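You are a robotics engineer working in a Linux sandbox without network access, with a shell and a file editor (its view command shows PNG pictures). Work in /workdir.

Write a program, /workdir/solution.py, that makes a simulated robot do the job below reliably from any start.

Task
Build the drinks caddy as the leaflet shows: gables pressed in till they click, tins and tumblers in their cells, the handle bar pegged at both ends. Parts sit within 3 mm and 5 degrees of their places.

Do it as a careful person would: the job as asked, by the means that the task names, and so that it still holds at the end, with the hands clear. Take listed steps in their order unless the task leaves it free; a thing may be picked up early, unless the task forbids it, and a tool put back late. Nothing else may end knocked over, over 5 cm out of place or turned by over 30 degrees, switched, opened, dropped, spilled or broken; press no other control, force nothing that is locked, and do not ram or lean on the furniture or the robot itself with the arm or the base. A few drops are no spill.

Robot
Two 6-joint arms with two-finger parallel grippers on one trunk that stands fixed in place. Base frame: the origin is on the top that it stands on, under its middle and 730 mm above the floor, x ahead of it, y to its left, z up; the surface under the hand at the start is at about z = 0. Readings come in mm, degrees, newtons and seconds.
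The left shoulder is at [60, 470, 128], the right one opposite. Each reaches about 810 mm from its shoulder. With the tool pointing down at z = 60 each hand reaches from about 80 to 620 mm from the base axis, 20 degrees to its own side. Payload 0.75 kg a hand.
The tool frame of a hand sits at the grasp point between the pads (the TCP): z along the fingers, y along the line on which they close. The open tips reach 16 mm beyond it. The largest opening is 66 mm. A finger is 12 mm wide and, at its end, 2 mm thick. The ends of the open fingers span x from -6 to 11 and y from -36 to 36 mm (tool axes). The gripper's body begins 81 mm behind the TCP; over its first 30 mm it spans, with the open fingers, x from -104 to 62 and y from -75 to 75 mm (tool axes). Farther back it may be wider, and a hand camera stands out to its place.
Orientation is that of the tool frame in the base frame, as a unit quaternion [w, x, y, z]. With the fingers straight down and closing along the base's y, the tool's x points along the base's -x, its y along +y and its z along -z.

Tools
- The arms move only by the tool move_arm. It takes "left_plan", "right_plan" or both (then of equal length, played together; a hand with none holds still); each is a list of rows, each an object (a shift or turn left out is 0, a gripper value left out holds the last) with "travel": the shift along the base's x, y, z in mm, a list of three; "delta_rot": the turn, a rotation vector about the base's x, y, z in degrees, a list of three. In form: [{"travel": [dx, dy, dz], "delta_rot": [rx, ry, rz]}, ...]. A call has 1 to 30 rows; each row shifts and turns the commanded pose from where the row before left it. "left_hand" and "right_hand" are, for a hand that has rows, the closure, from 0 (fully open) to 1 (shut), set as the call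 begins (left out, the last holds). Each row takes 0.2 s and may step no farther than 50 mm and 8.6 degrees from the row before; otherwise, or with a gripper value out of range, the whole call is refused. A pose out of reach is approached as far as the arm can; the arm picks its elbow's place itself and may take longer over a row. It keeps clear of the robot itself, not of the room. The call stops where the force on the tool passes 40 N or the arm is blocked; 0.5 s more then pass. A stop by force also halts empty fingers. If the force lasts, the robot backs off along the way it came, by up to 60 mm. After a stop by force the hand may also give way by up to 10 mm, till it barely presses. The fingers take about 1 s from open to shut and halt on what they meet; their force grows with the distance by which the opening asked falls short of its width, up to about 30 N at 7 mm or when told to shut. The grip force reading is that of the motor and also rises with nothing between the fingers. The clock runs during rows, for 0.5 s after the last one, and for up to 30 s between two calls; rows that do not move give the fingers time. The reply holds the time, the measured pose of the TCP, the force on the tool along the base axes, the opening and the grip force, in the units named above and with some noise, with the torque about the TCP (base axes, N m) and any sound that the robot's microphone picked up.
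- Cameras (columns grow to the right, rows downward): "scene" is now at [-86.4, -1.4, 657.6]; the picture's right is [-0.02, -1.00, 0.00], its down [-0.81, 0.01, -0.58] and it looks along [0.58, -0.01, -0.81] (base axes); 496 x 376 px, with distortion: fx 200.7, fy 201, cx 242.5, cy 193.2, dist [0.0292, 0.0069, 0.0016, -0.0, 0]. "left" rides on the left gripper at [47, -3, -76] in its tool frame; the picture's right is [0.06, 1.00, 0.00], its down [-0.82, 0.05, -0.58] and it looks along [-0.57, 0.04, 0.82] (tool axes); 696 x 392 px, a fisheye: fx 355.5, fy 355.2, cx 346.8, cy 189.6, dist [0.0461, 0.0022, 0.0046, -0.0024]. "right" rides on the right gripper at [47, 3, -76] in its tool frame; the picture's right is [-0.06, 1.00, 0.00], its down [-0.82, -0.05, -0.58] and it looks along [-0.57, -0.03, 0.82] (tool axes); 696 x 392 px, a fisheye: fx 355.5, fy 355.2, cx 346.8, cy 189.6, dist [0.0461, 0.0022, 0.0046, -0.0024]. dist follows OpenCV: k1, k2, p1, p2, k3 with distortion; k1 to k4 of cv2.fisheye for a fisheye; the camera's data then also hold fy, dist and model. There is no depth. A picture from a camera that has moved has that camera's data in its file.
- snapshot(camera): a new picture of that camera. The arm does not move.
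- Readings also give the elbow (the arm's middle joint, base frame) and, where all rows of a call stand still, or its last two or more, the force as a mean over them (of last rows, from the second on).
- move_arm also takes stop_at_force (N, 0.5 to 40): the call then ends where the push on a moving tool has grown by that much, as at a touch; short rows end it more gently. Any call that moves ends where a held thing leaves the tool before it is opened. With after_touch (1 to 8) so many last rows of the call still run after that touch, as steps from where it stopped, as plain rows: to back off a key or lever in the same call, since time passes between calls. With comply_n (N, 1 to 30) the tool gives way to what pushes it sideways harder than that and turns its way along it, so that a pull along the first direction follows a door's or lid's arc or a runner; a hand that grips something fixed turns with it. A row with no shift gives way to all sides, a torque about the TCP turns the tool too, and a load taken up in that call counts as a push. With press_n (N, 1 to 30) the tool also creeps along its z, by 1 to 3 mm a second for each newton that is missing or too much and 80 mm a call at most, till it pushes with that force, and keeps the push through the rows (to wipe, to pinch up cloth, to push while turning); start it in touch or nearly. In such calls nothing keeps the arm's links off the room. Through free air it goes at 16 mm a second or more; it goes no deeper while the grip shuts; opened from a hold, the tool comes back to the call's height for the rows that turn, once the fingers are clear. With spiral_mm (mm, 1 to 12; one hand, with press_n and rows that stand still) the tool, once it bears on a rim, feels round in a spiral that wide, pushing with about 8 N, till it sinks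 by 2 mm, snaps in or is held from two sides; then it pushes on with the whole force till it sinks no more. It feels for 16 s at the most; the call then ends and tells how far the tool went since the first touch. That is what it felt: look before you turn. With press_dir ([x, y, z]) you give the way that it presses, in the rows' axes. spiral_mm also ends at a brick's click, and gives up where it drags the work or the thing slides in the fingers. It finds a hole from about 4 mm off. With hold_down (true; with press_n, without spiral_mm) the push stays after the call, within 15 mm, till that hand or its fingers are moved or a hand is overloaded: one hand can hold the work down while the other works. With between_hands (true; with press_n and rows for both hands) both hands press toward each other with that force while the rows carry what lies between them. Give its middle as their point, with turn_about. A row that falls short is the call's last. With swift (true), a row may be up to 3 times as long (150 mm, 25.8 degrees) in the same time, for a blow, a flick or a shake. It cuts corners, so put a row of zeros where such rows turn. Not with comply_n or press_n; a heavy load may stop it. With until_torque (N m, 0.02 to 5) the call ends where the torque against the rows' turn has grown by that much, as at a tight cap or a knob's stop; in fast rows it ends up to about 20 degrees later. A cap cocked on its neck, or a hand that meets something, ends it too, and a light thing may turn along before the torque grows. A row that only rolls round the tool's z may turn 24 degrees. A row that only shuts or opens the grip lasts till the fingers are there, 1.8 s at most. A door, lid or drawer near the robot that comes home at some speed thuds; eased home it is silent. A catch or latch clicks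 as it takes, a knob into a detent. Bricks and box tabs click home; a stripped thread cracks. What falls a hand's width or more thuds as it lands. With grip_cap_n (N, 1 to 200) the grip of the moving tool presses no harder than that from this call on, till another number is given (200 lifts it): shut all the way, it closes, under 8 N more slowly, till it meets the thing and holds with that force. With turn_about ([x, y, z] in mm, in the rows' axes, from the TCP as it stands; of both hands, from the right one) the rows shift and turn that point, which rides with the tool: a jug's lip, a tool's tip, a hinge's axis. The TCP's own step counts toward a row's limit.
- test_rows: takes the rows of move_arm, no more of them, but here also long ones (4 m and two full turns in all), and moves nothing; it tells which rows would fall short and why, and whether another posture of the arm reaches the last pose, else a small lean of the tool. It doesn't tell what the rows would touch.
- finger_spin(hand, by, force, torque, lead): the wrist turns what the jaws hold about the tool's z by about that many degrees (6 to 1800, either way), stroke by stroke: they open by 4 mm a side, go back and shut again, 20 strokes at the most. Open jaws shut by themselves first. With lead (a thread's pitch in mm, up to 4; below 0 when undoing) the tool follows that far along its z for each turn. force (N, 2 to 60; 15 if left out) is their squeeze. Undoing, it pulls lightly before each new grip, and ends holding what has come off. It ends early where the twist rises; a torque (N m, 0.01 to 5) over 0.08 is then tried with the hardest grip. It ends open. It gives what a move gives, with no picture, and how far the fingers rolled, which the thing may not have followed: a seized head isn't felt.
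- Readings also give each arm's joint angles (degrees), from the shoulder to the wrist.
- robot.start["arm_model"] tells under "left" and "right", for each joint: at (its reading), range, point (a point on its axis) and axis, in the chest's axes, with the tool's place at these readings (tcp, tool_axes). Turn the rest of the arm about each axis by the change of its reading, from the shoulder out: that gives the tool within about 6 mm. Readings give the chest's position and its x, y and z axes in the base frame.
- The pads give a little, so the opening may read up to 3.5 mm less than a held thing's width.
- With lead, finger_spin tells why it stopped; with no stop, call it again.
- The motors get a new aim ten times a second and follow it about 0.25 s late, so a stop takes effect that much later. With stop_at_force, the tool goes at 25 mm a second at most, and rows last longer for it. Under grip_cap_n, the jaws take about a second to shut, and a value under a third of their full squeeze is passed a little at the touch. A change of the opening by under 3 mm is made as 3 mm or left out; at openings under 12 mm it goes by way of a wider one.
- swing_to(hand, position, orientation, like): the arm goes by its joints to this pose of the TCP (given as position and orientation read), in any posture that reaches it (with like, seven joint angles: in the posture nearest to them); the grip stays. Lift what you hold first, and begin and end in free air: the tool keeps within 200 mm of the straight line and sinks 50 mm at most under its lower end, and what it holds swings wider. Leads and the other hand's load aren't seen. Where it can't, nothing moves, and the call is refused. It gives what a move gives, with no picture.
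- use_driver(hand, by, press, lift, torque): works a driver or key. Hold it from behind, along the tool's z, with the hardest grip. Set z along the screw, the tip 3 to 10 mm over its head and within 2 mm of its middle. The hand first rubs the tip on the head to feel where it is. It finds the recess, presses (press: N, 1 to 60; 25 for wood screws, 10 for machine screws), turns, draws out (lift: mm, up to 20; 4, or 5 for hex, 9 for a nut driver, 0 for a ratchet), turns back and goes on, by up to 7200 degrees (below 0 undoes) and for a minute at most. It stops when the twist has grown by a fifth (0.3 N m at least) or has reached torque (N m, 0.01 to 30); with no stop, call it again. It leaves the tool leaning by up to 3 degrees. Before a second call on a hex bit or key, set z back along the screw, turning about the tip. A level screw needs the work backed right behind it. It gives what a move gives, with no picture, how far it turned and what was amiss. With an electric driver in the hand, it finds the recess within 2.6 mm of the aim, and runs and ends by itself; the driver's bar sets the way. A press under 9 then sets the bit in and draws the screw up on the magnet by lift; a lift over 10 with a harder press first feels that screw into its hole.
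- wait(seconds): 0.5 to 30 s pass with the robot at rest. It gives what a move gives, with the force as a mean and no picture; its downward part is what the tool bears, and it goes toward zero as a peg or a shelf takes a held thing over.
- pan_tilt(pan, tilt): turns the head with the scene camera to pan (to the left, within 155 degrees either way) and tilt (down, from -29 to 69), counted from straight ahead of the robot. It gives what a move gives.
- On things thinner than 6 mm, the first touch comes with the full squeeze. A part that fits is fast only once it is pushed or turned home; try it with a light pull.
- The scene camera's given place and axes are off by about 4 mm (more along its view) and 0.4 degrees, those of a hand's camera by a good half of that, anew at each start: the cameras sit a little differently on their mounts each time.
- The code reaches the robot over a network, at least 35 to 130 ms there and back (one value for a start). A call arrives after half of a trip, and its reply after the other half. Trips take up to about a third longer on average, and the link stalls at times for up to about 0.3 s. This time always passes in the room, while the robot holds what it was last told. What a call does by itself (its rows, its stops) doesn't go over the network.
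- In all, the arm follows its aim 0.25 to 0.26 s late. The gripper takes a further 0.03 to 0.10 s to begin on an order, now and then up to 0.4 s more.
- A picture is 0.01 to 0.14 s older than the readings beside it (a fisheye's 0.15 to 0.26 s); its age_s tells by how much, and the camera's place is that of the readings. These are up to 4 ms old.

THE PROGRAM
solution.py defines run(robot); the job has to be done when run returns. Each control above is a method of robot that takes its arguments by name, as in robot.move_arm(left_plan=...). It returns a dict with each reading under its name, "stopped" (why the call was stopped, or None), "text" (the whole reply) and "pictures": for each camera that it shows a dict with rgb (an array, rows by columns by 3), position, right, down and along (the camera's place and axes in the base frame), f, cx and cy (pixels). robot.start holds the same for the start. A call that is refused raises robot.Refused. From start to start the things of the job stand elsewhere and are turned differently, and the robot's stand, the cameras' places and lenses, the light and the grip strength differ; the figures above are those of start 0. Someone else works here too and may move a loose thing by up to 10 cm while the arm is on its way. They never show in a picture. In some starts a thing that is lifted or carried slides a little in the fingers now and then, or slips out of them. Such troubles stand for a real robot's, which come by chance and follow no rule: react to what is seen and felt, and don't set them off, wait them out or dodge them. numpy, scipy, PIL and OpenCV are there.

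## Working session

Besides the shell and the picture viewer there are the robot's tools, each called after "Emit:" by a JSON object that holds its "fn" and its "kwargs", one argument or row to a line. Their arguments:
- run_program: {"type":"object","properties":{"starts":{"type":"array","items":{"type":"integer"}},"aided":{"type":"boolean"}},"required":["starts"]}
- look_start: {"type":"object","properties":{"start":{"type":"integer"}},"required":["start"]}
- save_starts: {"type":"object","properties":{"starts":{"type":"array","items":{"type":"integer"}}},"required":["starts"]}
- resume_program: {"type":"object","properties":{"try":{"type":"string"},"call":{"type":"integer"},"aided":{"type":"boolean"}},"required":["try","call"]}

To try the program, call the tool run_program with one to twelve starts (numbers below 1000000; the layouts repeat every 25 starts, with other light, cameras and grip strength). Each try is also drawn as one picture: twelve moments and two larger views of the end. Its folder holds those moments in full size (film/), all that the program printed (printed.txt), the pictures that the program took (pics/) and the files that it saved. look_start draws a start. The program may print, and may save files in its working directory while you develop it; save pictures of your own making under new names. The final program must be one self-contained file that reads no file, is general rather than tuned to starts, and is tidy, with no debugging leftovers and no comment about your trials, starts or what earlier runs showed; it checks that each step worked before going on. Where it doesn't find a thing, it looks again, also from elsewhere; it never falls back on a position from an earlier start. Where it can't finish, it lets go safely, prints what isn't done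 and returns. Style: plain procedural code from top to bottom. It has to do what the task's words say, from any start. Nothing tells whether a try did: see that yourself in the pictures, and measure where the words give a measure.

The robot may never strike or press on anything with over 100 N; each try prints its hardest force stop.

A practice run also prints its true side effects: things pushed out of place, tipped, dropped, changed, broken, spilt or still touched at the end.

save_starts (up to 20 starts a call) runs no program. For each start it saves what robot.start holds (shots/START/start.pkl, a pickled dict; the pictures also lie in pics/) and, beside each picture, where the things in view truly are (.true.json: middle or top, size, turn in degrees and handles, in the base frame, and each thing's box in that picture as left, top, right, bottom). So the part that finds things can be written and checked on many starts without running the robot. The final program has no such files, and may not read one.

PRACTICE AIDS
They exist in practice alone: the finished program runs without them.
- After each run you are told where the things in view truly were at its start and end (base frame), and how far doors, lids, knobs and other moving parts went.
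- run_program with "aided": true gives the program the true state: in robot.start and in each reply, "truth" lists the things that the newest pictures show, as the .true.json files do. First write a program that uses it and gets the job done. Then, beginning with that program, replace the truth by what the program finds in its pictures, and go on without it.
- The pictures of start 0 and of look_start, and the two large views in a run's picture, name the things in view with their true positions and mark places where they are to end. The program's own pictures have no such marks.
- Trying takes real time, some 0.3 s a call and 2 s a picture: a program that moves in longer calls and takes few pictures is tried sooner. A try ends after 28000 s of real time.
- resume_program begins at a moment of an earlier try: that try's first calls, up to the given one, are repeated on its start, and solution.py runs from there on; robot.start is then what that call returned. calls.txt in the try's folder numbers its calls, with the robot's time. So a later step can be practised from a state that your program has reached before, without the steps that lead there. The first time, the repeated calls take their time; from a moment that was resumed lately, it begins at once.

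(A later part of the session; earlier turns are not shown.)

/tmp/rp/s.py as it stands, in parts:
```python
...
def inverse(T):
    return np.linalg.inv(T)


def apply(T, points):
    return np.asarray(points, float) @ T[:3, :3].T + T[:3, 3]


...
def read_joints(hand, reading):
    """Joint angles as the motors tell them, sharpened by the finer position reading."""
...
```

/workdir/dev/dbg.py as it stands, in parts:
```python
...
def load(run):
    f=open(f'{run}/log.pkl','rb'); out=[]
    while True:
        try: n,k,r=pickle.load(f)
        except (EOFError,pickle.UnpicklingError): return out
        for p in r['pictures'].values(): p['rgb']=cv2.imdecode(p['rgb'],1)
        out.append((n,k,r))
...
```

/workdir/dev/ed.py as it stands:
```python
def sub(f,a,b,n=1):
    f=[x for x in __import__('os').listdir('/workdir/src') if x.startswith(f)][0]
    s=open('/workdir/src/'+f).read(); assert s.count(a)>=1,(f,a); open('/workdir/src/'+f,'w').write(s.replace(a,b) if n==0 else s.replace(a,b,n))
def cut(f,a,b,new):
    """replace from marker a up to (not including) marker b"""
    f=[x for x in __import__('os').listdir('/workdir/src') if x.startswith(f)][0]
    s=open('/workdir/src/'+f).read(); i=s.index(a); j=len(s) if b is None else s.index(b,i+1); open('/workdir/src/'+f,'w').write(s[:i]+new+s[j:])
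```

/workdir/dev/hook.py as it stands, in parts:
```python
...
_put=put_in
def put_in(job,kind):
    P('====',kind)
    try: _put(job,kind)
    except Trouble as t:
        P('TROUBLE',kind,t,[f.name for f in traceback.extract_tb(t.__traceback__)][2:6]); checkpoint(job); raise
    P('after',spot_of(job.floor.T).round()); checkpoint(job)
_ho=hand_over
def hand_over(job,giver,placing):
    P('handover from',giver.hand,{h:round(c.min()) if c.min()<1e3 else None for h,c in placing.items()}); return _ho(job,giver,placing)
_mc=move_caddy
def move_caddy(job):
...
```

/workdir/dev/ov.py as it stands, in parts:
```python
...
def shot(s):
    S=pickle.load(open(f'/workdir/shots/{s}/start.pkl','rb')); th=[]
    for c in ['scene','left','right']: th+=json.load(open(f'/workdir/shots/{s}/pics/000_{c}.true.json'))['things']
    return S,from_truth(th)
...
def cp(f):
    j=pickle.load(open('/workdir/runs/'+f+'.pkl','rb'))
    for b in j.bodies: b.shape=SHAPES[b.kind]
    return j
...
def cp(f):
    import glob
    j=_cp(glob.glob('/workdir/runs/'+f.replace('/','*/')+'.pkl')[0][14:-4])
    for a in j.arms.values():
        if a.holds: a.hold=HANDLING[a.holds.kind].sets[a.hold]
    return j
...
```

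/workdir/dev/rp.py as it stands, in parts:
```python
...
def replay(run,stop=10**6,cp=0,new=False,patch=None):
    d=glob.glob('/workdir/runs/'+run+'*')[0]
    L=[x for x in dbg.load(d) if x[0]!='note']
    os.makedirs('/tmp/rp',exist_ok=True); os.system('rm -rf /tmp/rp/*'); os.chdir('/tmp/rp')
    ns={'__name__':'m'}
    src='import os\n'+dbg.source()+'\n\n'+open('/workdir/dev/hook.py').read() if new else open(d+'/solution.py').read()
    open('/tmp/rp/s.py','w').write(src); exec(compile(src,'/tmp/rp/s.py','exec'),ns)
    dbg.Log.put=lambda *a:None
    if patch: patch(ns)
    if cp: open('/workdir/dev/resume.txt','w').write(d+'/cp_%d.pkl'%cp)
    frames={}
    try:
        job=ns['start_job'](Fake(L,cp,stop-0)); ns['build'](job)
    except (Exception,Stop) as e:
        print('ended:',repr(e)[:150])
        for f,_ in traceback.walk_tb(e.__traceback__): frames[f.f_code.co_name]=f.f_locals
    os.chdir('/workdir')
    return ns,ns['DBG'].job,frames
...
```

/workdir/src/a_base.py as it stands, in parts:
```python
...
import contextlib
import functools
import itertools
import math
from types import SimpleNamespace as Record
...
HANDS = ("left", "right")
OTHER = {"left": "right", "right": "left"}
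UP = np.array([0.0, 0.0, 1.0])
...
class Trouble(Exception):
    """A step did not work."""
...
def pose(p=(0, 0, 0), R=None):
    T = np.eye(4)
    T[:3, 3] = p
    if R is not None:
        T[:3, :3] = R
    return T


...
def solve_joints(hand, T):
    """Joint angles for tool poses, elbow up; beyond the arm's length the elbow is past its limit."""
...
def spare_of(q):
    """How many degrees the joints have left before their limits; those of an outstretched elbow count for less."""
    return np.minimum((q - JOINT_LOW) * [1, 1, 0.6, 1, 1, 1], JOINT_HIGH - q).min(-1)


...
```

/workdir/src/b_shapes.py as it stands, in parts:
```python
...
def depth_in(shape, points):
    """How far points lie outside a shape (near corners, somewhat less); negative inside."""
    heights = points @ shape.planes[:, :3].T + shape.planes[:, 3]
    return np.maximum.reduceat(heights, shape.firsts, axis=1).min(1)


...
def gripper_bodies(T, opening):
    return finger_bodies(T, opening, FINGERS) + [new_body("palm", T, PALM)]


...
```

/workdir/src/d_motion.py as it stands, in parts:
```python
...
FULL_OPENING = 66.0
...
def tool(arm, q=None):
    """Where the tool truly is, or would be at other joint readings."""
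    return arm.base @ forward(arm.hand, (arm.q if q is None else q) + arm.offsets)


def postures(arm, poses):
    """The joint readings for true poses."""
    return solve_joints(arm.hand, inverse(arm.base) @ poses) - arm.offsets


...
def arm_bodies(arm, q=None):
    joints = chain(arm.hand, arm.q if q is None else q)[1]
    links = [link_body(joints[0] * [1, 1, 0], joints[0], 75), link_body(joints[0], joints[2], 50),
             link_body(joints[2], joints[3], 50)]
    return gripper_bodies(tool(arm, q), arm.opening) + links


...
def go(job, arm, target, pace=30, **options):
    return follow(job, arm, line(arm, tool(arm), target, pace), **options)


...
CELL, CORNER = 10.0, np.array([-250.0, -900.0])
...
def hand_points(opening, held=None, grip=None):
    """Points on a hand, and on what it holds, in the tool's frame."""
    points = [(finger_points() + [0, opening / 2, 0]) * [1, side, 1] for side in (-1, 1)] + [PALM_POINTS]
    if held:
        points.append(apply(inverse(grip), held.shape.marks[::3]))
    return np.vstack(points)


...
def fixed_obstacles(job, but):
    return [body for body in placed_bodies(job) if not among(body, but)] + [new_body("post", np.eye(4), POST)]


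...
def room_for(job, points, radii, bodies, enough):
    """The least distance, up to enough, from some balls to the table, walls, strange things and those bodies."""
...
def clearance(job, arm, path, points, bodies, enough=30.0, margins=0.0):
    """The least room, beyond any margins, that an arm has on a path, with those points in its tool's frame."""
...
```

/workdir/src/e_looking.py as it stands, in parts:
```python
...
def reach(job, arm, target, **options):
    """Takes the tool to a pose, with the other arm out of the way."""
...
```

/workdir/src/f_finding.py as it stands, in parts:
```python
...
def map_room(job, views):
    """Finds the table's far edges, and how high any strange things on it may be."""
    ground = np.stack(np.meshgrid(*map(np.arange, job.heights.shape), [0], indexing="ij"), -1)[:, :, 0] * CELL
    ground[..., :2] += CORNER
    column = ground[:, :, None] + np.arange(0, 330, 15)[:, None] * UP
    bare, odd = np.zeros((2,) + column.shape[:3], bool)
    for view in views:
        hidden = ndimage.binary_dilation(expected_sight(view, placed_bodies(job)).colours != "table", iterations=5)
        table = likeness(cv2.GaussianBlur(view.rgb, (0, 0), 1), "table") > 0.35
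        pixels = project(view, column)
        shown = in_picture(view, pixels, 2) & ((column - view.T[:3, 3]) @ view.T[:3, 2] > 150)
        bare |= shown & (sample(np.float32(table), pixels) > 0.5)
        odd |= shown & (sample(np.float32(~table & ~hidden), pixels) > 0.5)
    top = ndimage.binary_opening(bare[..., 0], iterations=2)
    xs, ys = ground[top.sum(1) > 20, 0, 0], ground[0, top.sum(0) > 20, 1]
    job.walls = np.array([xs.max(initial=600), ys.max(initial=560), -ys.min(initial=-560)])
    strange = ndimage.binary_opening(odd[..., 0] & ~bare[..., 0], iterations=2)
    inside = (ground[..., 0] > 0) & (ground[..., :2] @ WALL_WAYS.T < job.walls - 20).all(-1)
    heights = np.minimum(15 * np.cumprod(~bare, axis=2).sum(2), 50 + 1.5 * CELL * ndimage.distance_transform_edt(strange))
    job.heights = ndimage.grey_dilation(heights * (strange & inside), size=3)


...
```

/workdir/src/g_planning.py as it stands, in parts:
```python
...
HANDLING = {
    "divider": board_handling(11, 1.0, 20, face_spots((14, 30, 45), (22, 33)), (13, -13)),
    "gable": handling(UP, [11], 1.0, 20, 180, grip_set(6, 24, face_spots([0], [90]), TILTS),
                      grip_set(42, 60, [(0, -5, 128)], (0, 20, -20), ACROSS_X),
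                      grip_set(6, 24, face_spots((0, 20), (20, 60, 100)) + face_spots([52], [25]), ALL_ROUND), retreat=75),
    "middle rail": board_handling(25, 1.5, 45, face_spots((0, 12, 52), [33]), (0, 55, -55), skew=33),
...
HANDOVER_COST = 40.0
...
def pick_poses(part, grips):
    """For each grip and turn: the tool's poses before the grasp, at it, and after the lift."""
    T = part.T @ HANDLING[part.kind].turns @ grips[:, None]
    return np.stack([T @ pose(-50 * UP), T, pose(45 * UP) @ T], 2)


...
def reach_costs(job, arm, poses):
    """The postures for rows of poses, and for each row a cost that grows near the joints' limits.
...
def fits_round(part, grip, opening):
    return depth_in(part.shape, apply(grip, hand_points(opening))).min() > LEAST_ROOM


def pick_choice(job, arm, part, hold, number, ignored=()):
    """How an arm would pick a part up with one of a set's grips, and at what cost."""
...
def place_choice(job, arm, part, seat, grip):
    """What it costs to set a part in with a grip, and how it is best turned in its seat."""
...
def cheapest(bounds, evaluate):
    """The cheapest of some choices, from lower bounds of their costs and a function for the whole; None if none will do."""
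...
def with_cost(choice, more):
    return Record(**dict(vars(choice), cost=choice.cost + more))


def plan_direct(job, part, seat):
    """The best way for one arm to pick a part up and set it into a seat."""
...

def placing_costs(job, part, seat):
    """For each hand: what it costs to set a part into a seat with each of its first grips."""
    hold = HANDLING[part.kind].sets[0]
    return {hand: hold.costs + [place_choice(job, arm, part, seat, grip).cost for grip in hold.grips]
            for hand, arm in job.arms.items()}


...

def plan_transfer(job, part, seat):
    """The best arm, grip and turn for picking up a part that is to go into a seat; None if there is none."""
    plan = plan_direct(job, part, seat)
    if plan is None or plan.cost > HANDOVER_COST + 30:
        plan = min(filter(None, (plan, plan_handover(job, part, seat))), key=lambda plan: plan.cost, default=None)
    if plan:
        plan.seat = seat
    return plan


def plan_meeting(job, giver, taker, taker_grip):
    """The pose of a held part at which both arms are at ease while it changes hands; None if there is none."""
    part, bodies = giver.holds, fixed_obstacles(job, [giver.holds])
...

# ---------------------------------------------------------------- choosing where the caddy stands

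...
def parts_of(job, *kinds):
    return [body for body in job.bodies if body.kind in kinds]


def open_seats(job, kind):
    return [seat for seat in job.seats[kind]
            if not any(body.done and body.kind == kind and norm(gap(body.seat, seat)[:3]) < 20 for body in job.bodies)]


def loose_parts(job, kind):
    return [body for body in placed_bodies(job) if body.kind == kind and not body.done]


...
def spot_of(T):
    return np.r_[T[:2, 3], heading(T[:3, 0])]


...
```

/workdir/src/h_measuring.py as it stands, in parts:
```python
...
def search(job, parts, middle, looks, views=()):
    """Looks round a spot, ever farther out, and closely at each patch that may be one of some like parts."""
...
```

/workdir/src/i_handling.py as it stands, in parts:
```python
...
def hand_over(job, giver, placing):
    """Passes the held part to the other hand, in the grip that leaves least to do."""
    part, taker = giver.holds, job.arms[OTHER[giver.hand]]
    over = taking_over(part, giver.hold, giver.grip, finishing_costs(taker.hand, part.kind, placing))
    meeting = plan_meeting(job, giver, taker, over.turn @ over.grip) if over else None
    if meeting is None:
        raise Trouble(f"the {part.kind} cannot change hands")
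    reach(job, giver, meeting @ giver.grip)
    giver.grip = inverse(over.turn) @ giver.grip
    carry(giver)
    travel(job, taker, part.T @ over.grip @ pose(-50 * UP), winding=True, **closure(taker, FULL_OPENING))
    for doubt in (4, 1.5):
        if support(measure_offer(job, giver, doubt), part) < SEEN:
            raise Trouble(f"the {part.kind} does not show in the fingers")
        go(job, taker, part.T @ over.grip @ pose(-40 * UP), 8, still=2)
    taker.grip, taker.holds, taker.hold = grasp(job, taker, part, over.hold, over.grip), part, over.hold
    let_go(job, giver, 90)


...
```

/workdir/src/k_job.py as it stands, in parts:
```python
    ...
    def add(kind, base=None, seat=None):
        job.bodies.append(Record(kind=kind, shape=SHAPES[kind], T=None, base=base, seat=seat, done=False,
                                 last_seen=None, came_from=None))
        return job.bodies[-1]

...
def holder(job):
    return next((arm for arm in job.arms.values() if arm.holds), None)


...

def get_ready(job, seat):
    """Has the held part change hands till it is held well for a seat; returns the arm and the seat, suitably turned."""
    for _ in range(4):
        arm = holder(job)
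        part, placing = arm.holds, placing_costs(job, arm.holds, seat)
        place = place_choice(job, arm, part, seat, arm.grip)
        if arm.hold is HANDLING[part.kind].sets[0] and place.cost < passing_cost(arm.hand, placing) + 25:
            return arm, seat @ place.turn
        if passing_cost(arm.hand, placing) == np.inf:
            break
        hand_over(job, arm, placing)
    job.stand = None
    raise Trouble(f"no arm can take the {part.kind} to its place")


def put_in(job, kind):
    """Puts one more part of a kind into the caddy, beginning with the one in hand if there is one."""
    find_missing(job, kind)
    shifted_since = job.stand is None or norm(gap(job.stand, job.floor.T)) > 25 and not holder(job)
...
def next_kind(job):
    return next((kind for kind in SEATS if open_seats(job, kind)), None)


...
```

View /workdir/v/fs.png

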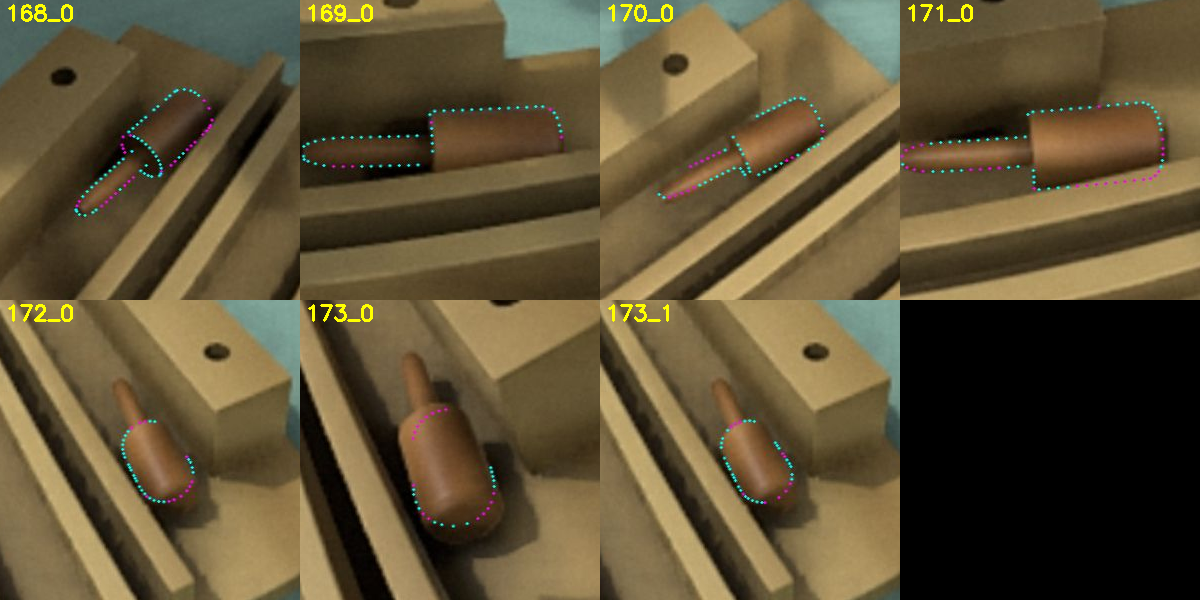

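```bash
cd /workdir && sed -n 78,121p src/b_shapes.py | cut -c1-170; cat > /tmp/t2.py <<'E'
exec(open('/workdir/dev/ov.py').read())
L=[x for x in load('runs/039_start111')[1:] if x[0]!='note']
job=cp('039_start111/cp_705'); arm=job.arms['right']; rack=job.racks[1]; peg=loose_parts(job,'peg')[0]
np.set_printoptions(precision=1,suppress=True,linewidth=200)
print('peg in rack',(inverse(rack.T)@peg.T)[:3,3],(inverse(rack.T)@peg.T)[:3,2]*10)
for i in list(range(700,705))+list(range(709,713)):
    n,k,r=L[i]
    if n=='move_arm':
        T=inverse(rack.T)@tool(arm,read_joints('right',r)); print(i+1,apply(T,[2.5,0,16.5]),T[:3,2]*10,T[:3,1]*10,r['right_force'],r['right_grip_width'],np.sum([x['travel'] for x in k['right_plan']],0))
E
python /tmp/t2.py
```

```text
    end += [np.array([p + [111, 0, z] for p in (*rim[i:i + 2], *outline[i:i + 2]) for z in (-8, 8)]) for i in range(16)]
    return [box(-103, 103, -8, 8, -8, 8)] + [piece * [side, 1, 1] for piece in end for side in (-1, 1)]


HOLE_HEIGHT = 128.0
TABS = [box(x - 12, x + 12, -3, 3, -11, 0) for x in (-33, 33)]
NECK = [slab((-40, 50), (40, 50), (-21, 119.5), (21, 119.5)),
        box(-21, -8.5, -3, 3, 119.5, 136.5), box(8.5, 21, -3, 3, 119.5, 136.5),
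        slab((-21, 136.5), (21, 136.5), (-21, 139), (21, 139), (-13, 147), (13, 147))]
PLATE_SLOTS = (-67.5, -22.5, 22.5, 67.5)
RAIL_SLOTS = (0, -45, -90)
RIM_SECTION = ((25.0, 76), (25.9, 76), (25.9, 83.4), (27.2, 83.4))
TIN = [round_piece((26.5, 4), (26.5, 88)), box(-1, 1, -1, 1, 0, 4)]  # a stub stands for the unpainted foot
TUMBLER_RIM = [np.array([rz(angle + side) @ [r, 0, z] for side in (0, 15) for r, z in RIM_SECTION]) for angle in range(0, 360, 15)]
SHAPES = {
    "floor": make_shape("wood", floor_pieces()),
    "divider": make_shape("wood", notched(162, (-66, 0, 66), True) + TABS),
    "gable": make_shape("red", notched(162, (-66, 66), True) + TABS + NECK),
    "middle rail": make_shape("wood", notched(190, (-33, 33), False)),
    "side rail": make_shape("blue", notched(230, (-99, -33, 33, 99), False)),
    "bar": make_shape("brown", bar_pieces()),
    "peg": make_shape("peg", [round_piece((8, 0), (8, 23), (7.8, 24), (7.2, 25), (6.2, 25.7), (5, 26), sides=16),
                              round_piece((1.5, -26), (2.6, -23), (3, -19), (3, 0), sides=16)], 2.0),
    "orange tin": make_shape("orange", TIN),
    "lemon tin": make_shape("yellow", TIN),
    "berry tin": make_shape("purple", TIN),
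    "tumbler": make_shape("steel", [round_piece((22, 0), (25.9, 76))] + TUMBLER_RIM, 3.5),
    "plate rack": make_shape("wood", [box(-60, 60, -82.5, 82.5, 0, 10)] + cheeks(110, PLATE_SLOTS), 8.0),
    "rail rack": make_shape("wood", [box(-90, 90, -105, 65, 0, 10), box(-50, 50, 37.5, 62.5, 10, 40)]
                            + cheeks(170, RAIL_SLOTS), 8.0),
}
MOUTH = make_shape("dark steel", [round_piece((25.5, 83.5), (25.5, 84))])
LIDS = {kind: make_shape(SHAPES[kind].colour, [round_piece((26.5, 64), (26.5, 88))])
        for kind in ("orange tin", "lemon tin", "berry tin")}
TELLING = dict(LIDS, tumbler=MOUTH)
FINGER_SECTIONS = np.array([(-29, 30, 4, 25, -70), (-29, 30, 4, 25, -52), (-16, 17, 0, 15, -22), (-2.5, 9, 0, 2.5, 16.5)])
FINGER = np.vstack([box(*section, section[-1])[::2] for section in FINGER_SECTIONS])
FINGERS = [make_shape("dark", [FINGER * [1, side, 1]], 0) for side in (-1, 1)]
FINGERTIP = np.vstack([box(-1.56, 8.36, -0.07, 1.77, 15.6, 15.6), box(-11.6, 13.85, 2.72, 13.88, -12, -12)])[::2]
FINGERTIPS = [make_shape("black", [FINGERTIP * [1, side, 1]], 1.0) for side in (-1, 1)]
PALM = make_shape("dark", [box(-32, 32, -77, 77, -118, -68), box(30, 64, -14, 14, -92, -70),
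                           box(-106, -30, -24, 24, -138, -82), box(-38, 38, -38, 38, -200, -118)], 12.0)


peg in rack [32.2 26.4 17.1] [ 9.9 -1.5  0.1]
702 [29.5  3.2 55.6] [ 1.1  4.6 -8.8] [-9.9  1.5 -0.4] [5.1, 5.4, -0.4] 66.0 [0. 0. 0.]
703 [30.2 15.4 33.8] [ 0.8  4.7 -8.8] [-9.9  1.5 -0.1] [-5.9, -3.1, 2.3] 66.0 [ 14.8   8.3 -23.3]
704 [31.6 27.7 28.9] [ 0.8  4.9 -8.7] [-9.9  1.5 -0.1] [-13.7, -7.1, 18.8] 66.0 [  8.2   2.9 -13.6]
705 [26.9  2.8 59.7] [ 0.8  4.7 -8.8] [-9.9  1.5 -0.1] [2.5, 2.1, -5.7] 66.0 [-24.1  -9.   41.9]
710 [31.7 22.3 60.4] [ 0.5  2.1 -9.8] [-9.9  1.5 -0.1] [-0.1, 0.8, 3.8] 66.0 [0. 0. 0.]
711 [29.7 26.3 37.1] [ 0.5  2.1 -9.8] [-9.9  1.4 -0.2] [1.6, 1.1, 5.0] 66.0 [  3.3   4.3 -23.7]
712 [32.2 31.2 26.5] [ 0.5  2.2 -9.7] [-9.9  1.4 -0.2] [-3.1, 0.9, 16.2] 65.9 [  5.4  -0.5 -15.6]
713 [30.8 19.7 64.5] [ 0.5  2.2 -9.7] [-9.9  1.4 -0.2] [-0.4, -0.3, -7.1] 66.0 [-7.   0.8 55.4]
```

```bash
cd /workdir && sed -n 69,72p src/b_shapes.py; cat > /tmp/t3.py <<'E'
exec(open('/workdir/dev/ov.py').read())
np.set_printoptions(precision=0,suppress=True,linewidth=200)
for s in range(25):
    S,B=shot(s); r=[b for b in B if b.kind=='rail rack'][0]; out=[]
    for b in B:
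        if b.kind=='peg':
            p=apply(inverse(r.T),b.T[:3,3])
            if abs(p[1]-50)>4 or b.tilt>5: out.append((p.round().tolist(),b.tilt))
    if out or len([b for b in B if b.kind=='peg'])<2: print(s,len([b for b in B if b.kind=='peg']),out,'rack',spot_of(r.T))
E
python /tmp/t3.py; for r in runs/039_start1*; do echo $r $(grep -E "grasp peg" $r/log.txt | sed -e 's/.*grasp peg//' -e 's/tool.*//' -e 's/\[.*\]//' | tr -s ' ' | tr '\n' ';'); done
```

```text
def cheeks(length, slots):
    return [box(-length / 2, length / 2, y + side * 3.6, y + side * 8.8, 10, 30) for y in slots for side in (-1, 1)]


0 2 [([-17.0, 24.0, 18.0], 90), ([56.0, 72.0, 26.0], 0)] rack [ 245. -211.  -92.]
1 2 [([26.0, 166.0, 26.0], 0)] rack [ 216. -260.  -92.]
2 2 [([-30.0, 79.0, 26.0], 0)] rack [ 292. -236.  -93.]
3 2 [([5.0, 154.0, 26.0], 0), ([55.0, 58.0, 40.0], 3)] rack [243. -73. -79.]
4 2 [([-62.0, 26.0, 18.0], 90), ([0.0, 32.0, 40.0], 5)] rack [ 259. -217.  -69.]
5 2 [([129.0, 22.0, 26.0], 0)] rack [ 299. -272.  -97.]
6 2 [([-21.0, 78.0, 26.0], 0), ([51.0, 33.0, 40.0], 3)] rack [ 206. -187.  -58.]
7 2 [([-71.0, 28.0, 18.0], 90), ([55.0, 60.0, 40.0], 3)] rack [ 274. -274.  -95.]
8 2 [([-33.0, 74.0, 26.0], 0)] rack [ 209. -242.  -89.]
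9 2 [([-55.0, 35.0, 18.0], 90), ([110.0, 99.0, 26.0], 0)] rack [220. -83. -88.]
10 2 [([-36.0, 71.0, 26.0], 0)] rack [ 279. -279.  -92.]
11 2 [([13.0, 22.0, 33.0], 33)] rack [ 285. -286.  -55.]
12 2 [([-88.0, 49.0, 18.0], 90), ([60.0, 207.0, 26.0], 0)] rack [ 188. -164.  -92.]
13 2 [([-55.0, 68.0, 18.0], 90), ([-22.0, 27.0, 18.0], 90)] rack [ 215. -197.  -77.]
14 2 [([-63.0, 28.0, 18.0], 90), ([44.0, 32.0, 40.0], 5)] rack [ 209. -182.  -85.]
16 2 [([-2.0, 67.0, 40.0], 3)] rack [ 204. -170.  -96.]
17 2 [([-60.0, 69.0, 18.0], 114), ([6.0, 87.0, 27.0], 53)] rack [ 237. -210.  -89.]
18 2 [([-66.0, 75.0, 26.0], 0), ([97.0, 93.0, 26.0], 0)] rack [ 300. -304.  -79.]
19 2 [([-118.0, 207.0, 26.0], 0)] rack [ 241. -218.  -64.]
20 2 [([-21.0, 157.0, 26.0], 0)] rack [ 208. -230.  -58.]
21 2 [([-59.0, 69.0, 13.0], 102), ([-23.0, 33.0, 40.0], 3)] rack [ 297. -281.  -84.]
22 2 [([43.0, 23.0, 33.0], 34)] rack [ 257. -274.  -80.]
23 2 [([-23.0, 72.0, 26.0], 0), ([-29.0, 159.0, 26.0], 0)] rack [ 228. -264. -106.]
24 2 [([21.0, 31.0, 39.0], 6)] rack [ 304. -261.  -82.]
runs/039_start103 left 16 lean 2 ; left 16 lean 4 ;
runs/039_start104 right 6 lean 91 ; left 16 lean 32 ; right 16 lean 1 ;
runs/039_start105 right 16 lean 2 ; right 16 lean 1 ; right 52 lean 90 ; left 6 lean 72 ; right 16 lean 44 ;
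runs/039_start106 right 16 lean 1 ; right 16 lean 3 ;
runs/039_start107 right 16 lean 93 ; right 16 lean 88 ; left 16 lean 1 ;
runs/039_start108 right 16 lean 1 ; right 16 lean 0 ;
runs/039_start109 left 16 lean 2 ; left 52 lean 90 ; right 6 lean 127 ; left 16 lean 37 ;
runs/039_start110
runs/039_start111 right 16 lean 0 ; right 52 lean 90 ; right 52 lean 89 ; right 16 lean 67 ;
runs/039_start112
runs/039_start113 right 52 lean 89 ; left 16 lean 95 ; right 16 lean 90 ; left 16 lean 1 ; left 16 lean 1 ; left 16 lean 2 ; right 16 lean 1 ;
runs/039_start114 right 52 lean 91 ; right 16 lean 6 ; right 16 lean 92 ; left 16 lean 1 ; left 16 lean 93 ; right 6 lean 150 ; left 16 lean 97 ; left 16 lean 0 ; left 16 lean 1 ; left 16 lean 1 ; left 16 lean 1 ;
```

```bash
cd /workdir && cat > /tmp/t2.py <<'E'
exec(open('/workdir/dev/ov.py').read())
np.set_printoptions(precision=1,suppress=True,linewidth=200)
for c in ('cp_697','cp_713'):
    job=cp('039_start111/'+c); arm=job.arms['right']; rack=job.racks[1]; peg=parts_of(job,'peg')
    peg=[p for p in peg if not p.done][0]
    if peg.T is None: peg.T=peg.last_seen
    T=inverse(rack.T)@peg.T; print('peg in rack',T[:3,3],T[:3,2]*10, rack.T[:3,3])
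    for s,hold in enumerate(HANDLING['peg'].sets):
        res=[]
        for n,grip in enumerate(hold.grips):
            P=pick_poses(peg,grip[None])[0]; paths,costs=reach_costs(job,arm,P)
            for row in range(len(P)):
                pts=np.vstack([apply(X,hand_points(hold.opening)) for X in P[row]])
                room=room_for(job,pts,np.zeros(len(pts)),[rack],10)
                if room>-2: res.append((round(room,1),n,row,round(min(costs[row],999)),(inverse(rack.T)@P[row,1])[:3,2].round(2).tolist()))
        print(s,sorted(res,reverse=True)[:4])
E
python /tmp/t2.py
```

```text
peg in rack [32.2 26.5 17.6] [ 9.9 -1.7  0.3] [ 285.8 -282.6   -0.9]
0 []
1 [(np.float64(-0.8), 18, 15, 999, [0.06, 0.22, -0.97]), (np.float64(-0.9), 25, 13, 32, [0.1, 0.46, -0.88]), (np.float64(-0.9), 22, 13, 36, [0.1, 0.46, -0.88]), (np.float64(-1.0), 26, 12, 34, [0.1, 0.46, -0.88])]
2 []
peg in rack [32.5 32.3 17.1] [ 9.9 -1.3  0.2] [ 285.8 -282.6   -0.9]
0 []
1 []
2 []
```

```bash
cd /workdir && cat dev/ed.py && head -28 src/a_base.py | tail -22 && cat > /tmp/e1.py <<'E'
import sys; sys.path.insert(0,'/workdir/dev')
from ed import *
sub('a','import functools\n','import functools\nimport heapq\n')
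sub('f','''    heights = np.minimum(15 * np.cumprod(~bare, axis=2).sum(2), 50 + 1.5 * CELL * ndimage.distance_transform_edt(strange))
''','''    labels = ndimage.label(strange & inside)[0]
    leaflet = (labels == np.argmax(np.bincount(labels[labels > 0], minlength=1))) & (ground[..., 0] > 450)
    slopes = 1.5 * CELL * ndimage.distance_transform_edt(strange) + np.where(leaflet, 0, 50)
    heights = np.minimum(15 * np.cumprod(~bare, axis=2).sum(2), slopes)
''')
sub('f','''and how high any strange things on it may be."""''','''and how high any strange things on it may be.

    The largest of them is the leaflet, which leans back from its foot."""''')
cut('g','def placing_costs(','def plan_transfer(','''def placing_costs(job, arm, part, seat):
    """For each set of grips: what it costs an arm to set a part into a seat with each of them."""
    first, *others = HANDLING[part.kind].sets
    return [np.array([place_choice(job, arm, part, seat, grip).cost for grip in first.grips])] + [
        hold.costs + np.inf for hold in others]


def room_beside(giver, points, grips):
    """How far points on a hand that takes a part over with some grips stay from the hand that holds it and lets go."""
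    bodies = gripper_bodies(giver.grip, giver.hold.width)
    bodies += [body for back in (0, 15, 30) for body in gripper_bodies(giver.grip @ pose(-back * UP), giver.hold.width + 6)[:2]]
    points = (points @ np.swapaxes(grips[..., :3, :3], -1, -2) + grips[..., None, :3, 3]).reshape(-1, 3)
    depths = np.min([depth_in(body.shape, apply(inverse(body.T), points)) for body in bodies], axis=0)
    return depths.reshape(grips.shape[:-2] + (-1,)).min(-1)


@functools.cache
def offering_poses(hand):
    """Random poses of the tool, well above the table, that an arm reaches with ease."""
    random = np.random.default_rng(4)
    T = np.tile(np.eye(4), (40000, 1, 1))
    T[:, :3, :3] = Rotation.from_quat(random.normal(size=(len(T), 4))).as_matrix()
    T[:, :3, 3] = random.uniform([200, -200, 130], [500, 260, 330], (len(T), 3))
    return T[(spare_of(solve_joints(hand, T)) > 8) & (T[:, 2, 2] < 0.3)]


def plan_meeting(job, part, giver, taker):
    """The pose of a part at which two arms are at ease and clear of all things while it changes hands, and its cost."""
    T = offering_poses(giver.arm.hand) @ inverse(giver.grip)
    T = T[spare_of(postures(taker.arm, T @ taker.turn @ taker.grip)) > 5]
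    (giving, costs), (taking, more) = (reach_costs(job, arm, np.stack([T @ grip, T @ grip @ pose(-back * UP)], 1))
                                       for arm, grip, back in ((giver.arm, giver.grip, 90), (taker.arm, taker.turn @ taker.grip, 50)))
    over_caddy = (np.abs((inverse(job.floor.T) @ T)[:, :2, 3]) < [140, 105]).all(1)
    costs = costs + more + 0.05 * T[:, 2, 3] + 8 * over_caddy + 0.02 * np.abs(giving[:, 0] - giver.arm.q).max(1) - 20
    bodies, held = fixed_obstacles(job, [part]), hand_points(giver.hold.width, part, giver.grip)

    def evaluate(row):
        room = clearance(job, giver.arm, giving[row], held, bodies, 24)
        if room > 8:
            links = arm_bodies(giver.arm, giving[row, 0])[3:]
            room = min(room, clearance(job, taker.arm, taking[row], hand_points(FULL_OPENING), bodies + links, 24))
        return Record(cost=costs[row] + 480 / min(room, 24) - 20 if room > 8 else np.inf, T=T[row])

    rows = np.argsort(costs)
    return cheapest([(costs[row], row) for row in np.r_[rows[:30], rows[30:400:4]]], evaluate)


def takeovers(job, part, giver):
    """The holds with which the other arm may be able to take a part over, with the least that they cost."""
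    rules, arm = HANDLING[part.kind], job.arms[OTHER[giver.arm.hand]]
    turns = rules.turns[::1 + rules.round]
    for family, hold in enumerate(rules.sets):
        grips = turns @ hold.grips[:, None]
        costs = giver.cost + HANDOVER_COST + hold.costs[:, None] + 8 * (1 + grips[..., :3, 2] @ giver.grip[:3, 2])
        for number, row in np.argwhere(room_beside(giver, hand_points(hold.opening)[::11], grips) > 2.5):
            yield Record(cost=costs[number, row], arm=arm, hold=hold, family=family, number=number,
                         grip=hold.grips[number], turn=turns[row], giver=giver)


def check_takeover(job, part, taker):
    """A hold that is taken over, with its whole cost and the meeting for it."""
    grip, points = taker.turn @ taker.grip, hand_points(taker.hold.opening)
    points = np.vstack([points, points - 20 * UP, points - 40 * UP, hand_points(taker.hold.width)])
    room = min(12, room_beside(taker.giver, points, grip)) if fits_round(part, grip, taker.hold.opening) else 0
    taker.meeting = plan_meeting(job, part, taker.giver, taker) if room > 2.5 else None
    return with_cost(taker, 60 / room - 5 + taker.meeting.cost if taker.meeting else np.inf)


def first_holds(job, part):
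    """The holds with which a part may be picked up, with the least that they cost."""
    for arm, (family, hold) in itertools.product(job.arms.values(), enumerate(HANDLING[part.kind].sets)):
        for number, cost in enumerate(hold.costs + reach_costs(job, arm, pick_poses(part, hold.grips))[1].min(1)):
            yield Record(cost=cost, arm=arm, hold=hold, family=family, number=number, giver=None)


def plan_holds(job, part, seat, present=None):
    """A cheap chain of holds that leads a part to a seat, from where it lies or from the present hold; None if there is none.

    Each hold waits with a guess at the whole cost, and is checked only when it is the most promising."""
    placing = {hand: placing_costs(job, arm, part, seat) for hand, arm in job.arms.items()}
    best = {hand: (HANDLING[part.kind].sets[0].costs + placing[hand][0]).min() for hand in HANDS}
    passing = {hand: min(1.4 * HANDOVER_COST + best[OTHER[hand]], 2.8 * HANDOVER_COST + best[hand]) for hand in HANDS}
    queue, reached, order, checks = [], set(), itertools.count(), 0

    def push(stage, step, more):
        if step.cost + more < np.inf:
            heapq.heappush(queue, (step.cost + more, next(order), stage, step))

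    def push_guesses(steps):
        for step in steps:
            step.place = placing[step.arm.hand][step.family][step.number]
            push("guessed", step, 12 + min(step.place, passing[step.arm.hand]))

    if present:
        push("checked", present, 0)
    else:
        push_guesses(first_holds(job, part))
    while queue and checks < 600:
        _, _, stage, step = heapq.heappop(queue)
        key = step.arm.hand, step.family, step.number
        if stage == "placed":
            chain = [with_cost(step, step.place)]
            while chain[0].giver:
                chain.insert(0, chain[0].giver)
            return chain
        if key in reached:
            continue
        if stage == "guessed":
            checks += 1
            vars(step).update(vars(check_takeover(job, part, step) if step.giver else
                                   pick_choice(job, step.arm, part, step.hold, step.number)))
            push("checked", step, min(step.place, passing[step.arm.hand]))
        else:
            reached.add(key)
            push("placed", step, step.place)
            push_guesses(takeovers(job, part, step))
    return None


''')
cut('g','def plan_transfer(','# ---------------------------------------------------------------- choosing where','''def plan_transfer(job, part, seat):
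    """The best arm, grip and turn for picking up a part that is to go into a seat; None if there is none."""
    plan = plan_direct(job, part, seat)
    if plan is None or plan.cost > HANDOVER_COST + 30:
        chain = plan_holds(job, part, seat)
        plan = with_cost(chain[0], chain[-1].cost - chain[0].cost) if chain else plan
    if plan:
        plan.seat = seat
    return plan


''')
cut('i','def hand_over(','    giver.grip = inverse(over.turn)','''def hand_over(job, over):
    """Passes the held part to the other hand."""
    giver, taker = over.giver.arm, over.arm
    part = giver.holds
    reach(job, giver, over.meeting.T @ giver.grip)
''')
cut('k','def get_ready(','def put_in(','''def get_ready(job, seat):
    """Has the held part change hands till it is held well for a seat; returns the arm and the seat, suitably turned."""
    for _ in range(5):
        arm = holder(job)
        part, place = arm.holds, place_choice(job, arm, arm.holds, seat, arm.grip)
        present = Record(cost=0, arm=arm, hold=arm.hold, family=None, number=None, grip=arm.grip, giver=None,
                         place=place.cost if arm.hold is HANDLING[part.kind].sets[0] else np.inf)
        chain = [present] if present.place < HANDOVER_COST + 25 else plan_holds(job, part, seat, present)
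        if chain is None:
            break
        if len(chain) == 1:
            return arm, seat @ place.turn
        hand_over(job, chain[1])
    job.stand = None
    raise Trouble(f"no arm can take the {part.kind} to its place")


''')
s=open('/workdir/dev/hook.py').read()
a=s.index('def hand_over('); b=s.index('_mc=move_caddy')
s=s[:a]+'''def hand_over(job,over):
    P('handover from',over.giver.arm.hand,'to set',over.family,over.number,'cost %.0f meeting %.0f'%(over.cost,over.meeting.cost),over.meeting.T[:3,3].round()); return _ho(job,over)
'''+s[b:]
open('/workdir/dev/hook.py','w').write(s)
E
python /tmp/e1.py && cat > /tmp/t4.py <<'E'
exec(open('/workdir/dev/ov.py').read())
import time
np.set_printoptions(precision=1,suppress=True,linewidth=200)
print([len(offering_poses(h)) for h in HANDS])
def story(ch): return ch and [(s.arm.hand[0],s.family,s.number,round(s.cost),getattr(s,'meeting',None) and round(s.meeting.cost)) for s in ch]
for c in sys.argv[1:]:
    job=cp(c); job.failed_picks=[]; kind=next_kind(job); arm=holder(job)
    for seat in open_seats(job,kind):
        for part in [arm.holds] if arm else loose_parts(job,kind):
            t=time.time(); present=None
            if arm:
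                place=place_choice(job,arm,part,seat,arm.grip)
                present=Record(cost=0,arm=arm,hold=arm.hold,family=None,number=None,grip=arm.grip,giver=None,place=place.cost if arm.hold is HANDLING[kind].sets[0] else np.inf)
            d=None if arm else plan_direct(job,part,seat)
            ch=plan_holds(job,part,seat,present); print(c[9:],kind,'held' if arm else part.T[:3,3].round(),seat[0,3],'direct',d and round(d.cost),story(ch),'%.1fs'%(time.time()-t))
E
python /tmp/t4.py 039_start110/cp_207 039_start110/cp_295 039_start111/cp_589 039_start111/cp_697 2>&1 | sed 's/np.int64//g'
```

```text
def sub(f,a,b,n=1):
    f=[x for x in __import__('os').listdir('/workdir/src') if x.startswith(f)][0]
    s=open('/workdir/src/'+f).read(); assert s.count(a)>=1,(f,a); open('/workdir/src/'+f,'w').write(s.replace(a,b) if n==0 else s.replace(a,b,n))
def cut(f,a,b,new):
    """replace from marker a up to (not including) marker b"""
    f=[x for x in __import__('os').listdir('/workdir/src') if x.startswith(f)][0]
    s=open('/workdir/src/'+f).read(); i=s.index(a); j=len(s) if b is None else s.index(b,i+1); open('/workdir/src/'+f,'w').write(s[:i]+new+s[j:])

import cv2
import numpy as np
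from scipy import ndimage
from scipy.optimize import least_squares
from scipy.spatial import ConvexHull
from scipy.spatial.transform import Rotation

HANDS = ("left", "right")
OTHER = {"left": "right", "right": "left"}
UP = np.array([0.0, 0.0, 1.0])
DOWN = np.diag([-1.0, 1.0, -1.0])


class Trouble(Exception):
    """A step did not work."""


class NoWay(Trouble):
    """An arm cannot get to a pose; it has not moved."""


[8701, 7097]
110/cp_207 gable held 99.0 direct None [('l', None, None, 0, None), ('r', 0, (3), 68, -3)] 0.4s
110/cp_295 gable held 99.0 direct None [('l', None, None, 0, None), ('r', 2, (24), 48, -1), ('l', 2, (24), 114, 6), ('r', 0, (0), 160, 0)] 1.5s
111/cp_589 bar held 0.0 direct None [('l', None, None, 0, None), ('r', 0, (1), 83, 13)] 0.3s
111/cp_697 peg [ 326. -294.   17.] -111.0 direct None None 3.2s
```

```bash
cd /workdir && sed -n 233,294p src/c_vision.py; python - <<'E'
import re,glob,collections,numpy as np
D=collections.defaultdict(list)
for f in glob.glob('/workdir/runs/039_*/log.txt'):
    k=None
    for l in open(f):
        if '====' in l: k=l.split('==== ')[1].strip()
        m=re.search(r'fit \d+ measure_hold (.*?) all',l)
        if m: D[k].append(int(m.group(1).split(':')[-1]))
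for k,v in D.items(): print(k,len(v),np.percentile(v,[0,2,10,50]).round())
E
grep -n "fit_widely\|freedom" dev/pegfit.py | cut -c1-220 | head
```

```text
def fit(views, bodies, scene, freedoms, reaches, start=np.zeros(6)):
    """Moves bodies and cameras, within the freedoms, till the edges agree with the pictures.

    It begins with some errors in the first freedom."""
    freedoms = [Record(**vars(free)) for free in freedoms]
    so_far, information, found = np.pad(start, (0, 6 * len(freedoms) - 6)), np.eye(6 * len(freedoms)), []
    displace(freedoms[0], start)
    for reach in reaches:
        found = [visible_marks(view, body, scene + view.screens) for view in views for body in bodies]
        found = [find_edges(marks, reach) for marks in found if marks]
        if not found:
            break
        for marks in found:
            marks.slopes = edge_slopes(marks, freedoms)
        step, information = best_step(*(np.vstack([getattr(marks, name) for marks in found])
                                        for name in ("slopes", "offsets", "weights")), so_far, reach)
        so_far += step
        for marks in found:
            marks.hits = ((np.abs(marks.offsets - (marks.slopes @ step)[:, None]) < 1.1) & (marks.weights > 0.15)).any(1)
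        for free, errors in zip(freedoms, step.reshape(-1, 6)):
            displace(free, errors)
    return Record(marks=found, information=information, errors=so_far.reshape(-1, 6))


def support(result, *bodies):
    """The share of some bodies' expected edges that the pictures showed."""
    hits = [marks.hits for marks in result.marks if among(marks.body, bodies)]
    return sum(hit.sum() for hit in hits) / (sum(len(hit) for hit in hits) + 5)


def firmness(result, bodies):
    """The support of just those edges that hold the first freedom in its worst direction."""
    shown, expected = np.zeros((6, 6)), np.zeros((6, 6))
    for marks in result.marks:
        if among(marks.body, bodies):
            slopes = marks.slopes[:, :6]
            shown += slopes[marks.hits].T @ slopes[marks.hits]
            expected += slopes.T @ slopes
    slack = (1e-3 * np.trace(expected) + 1e-9) * np.eye(6)
    return np.linalg.eigvals(np.linalg.solve(expected + slack, shown + slack * support(result, *bodies))).real.min()


def fit_widely(views, bodies, scene, freedoms, reaches, tries=10):
    """The best of some fits, each begun with what the first freedom moves somewhere else; a firm one is the last."""
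    things, judged = [thing for free in freedoms for thing in riders(free)], freedoms[0].bodies
    starts, results = [thing.T for thing in things], []
    for errors in np.vstack([np.zeros(6), 2 * np.random.default_rng(5).normal(size=(tries, 6))]):
        for thing, T in zip(things, starts):
            thing.T = T
        result = fit(views, bodies, scene, freedoms, reaches, errors * (freedoms[0].spread > 1.2))
        result.firmness, result.poses = firmness(result, judged), [thing.T for thing in things]
        results.append(result)
        if result.firmness > FIRM:
            break
    best = max(results, key=lambda result: support(result, *judged) + 0.5 * result.firmness
               + 0.03 * (result is results[0]) - 0.003 * norm(result.errors[0]) ** 2)
    for thing, T in zip(things, best.poses):
        thing.T = T
    return best


# ---------------------------------------------------------------- searching by colour
divider 92 [48. 50. 55. 68.]
gable 86 [44. 60. 70. 77.]
middle rail 34 [59. 59. 67. 82.]
side rail 69 [56. 60. 68. 84.]
orange tin 54 [39. 39. 43. 56.]
lemon tin 50 [54. 54. 60. 68.]
berry tin 53 [33. 41. 46. 54.]
tumbler 155 [64. 66. 70. 80.]
bar 44 [57. 64. 74. 80.]
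peg 168 [12. 21. 35. 68.]
32:    fr=[freedom([doubt,0.3,doubt,1.5,2.6*doubt,0.7],[peg],frame=T@pose(PAD)),freedom([3,3,3,.5,.5,.5],views=vs[1:],frame=job.floor.T)]+group_freedoms(job,job.floor,doubt)
34:    r=fit_widely(vs,group_of(job,job.floor)+[peg],placed_bodies(job),fr,(8,4,3))
```

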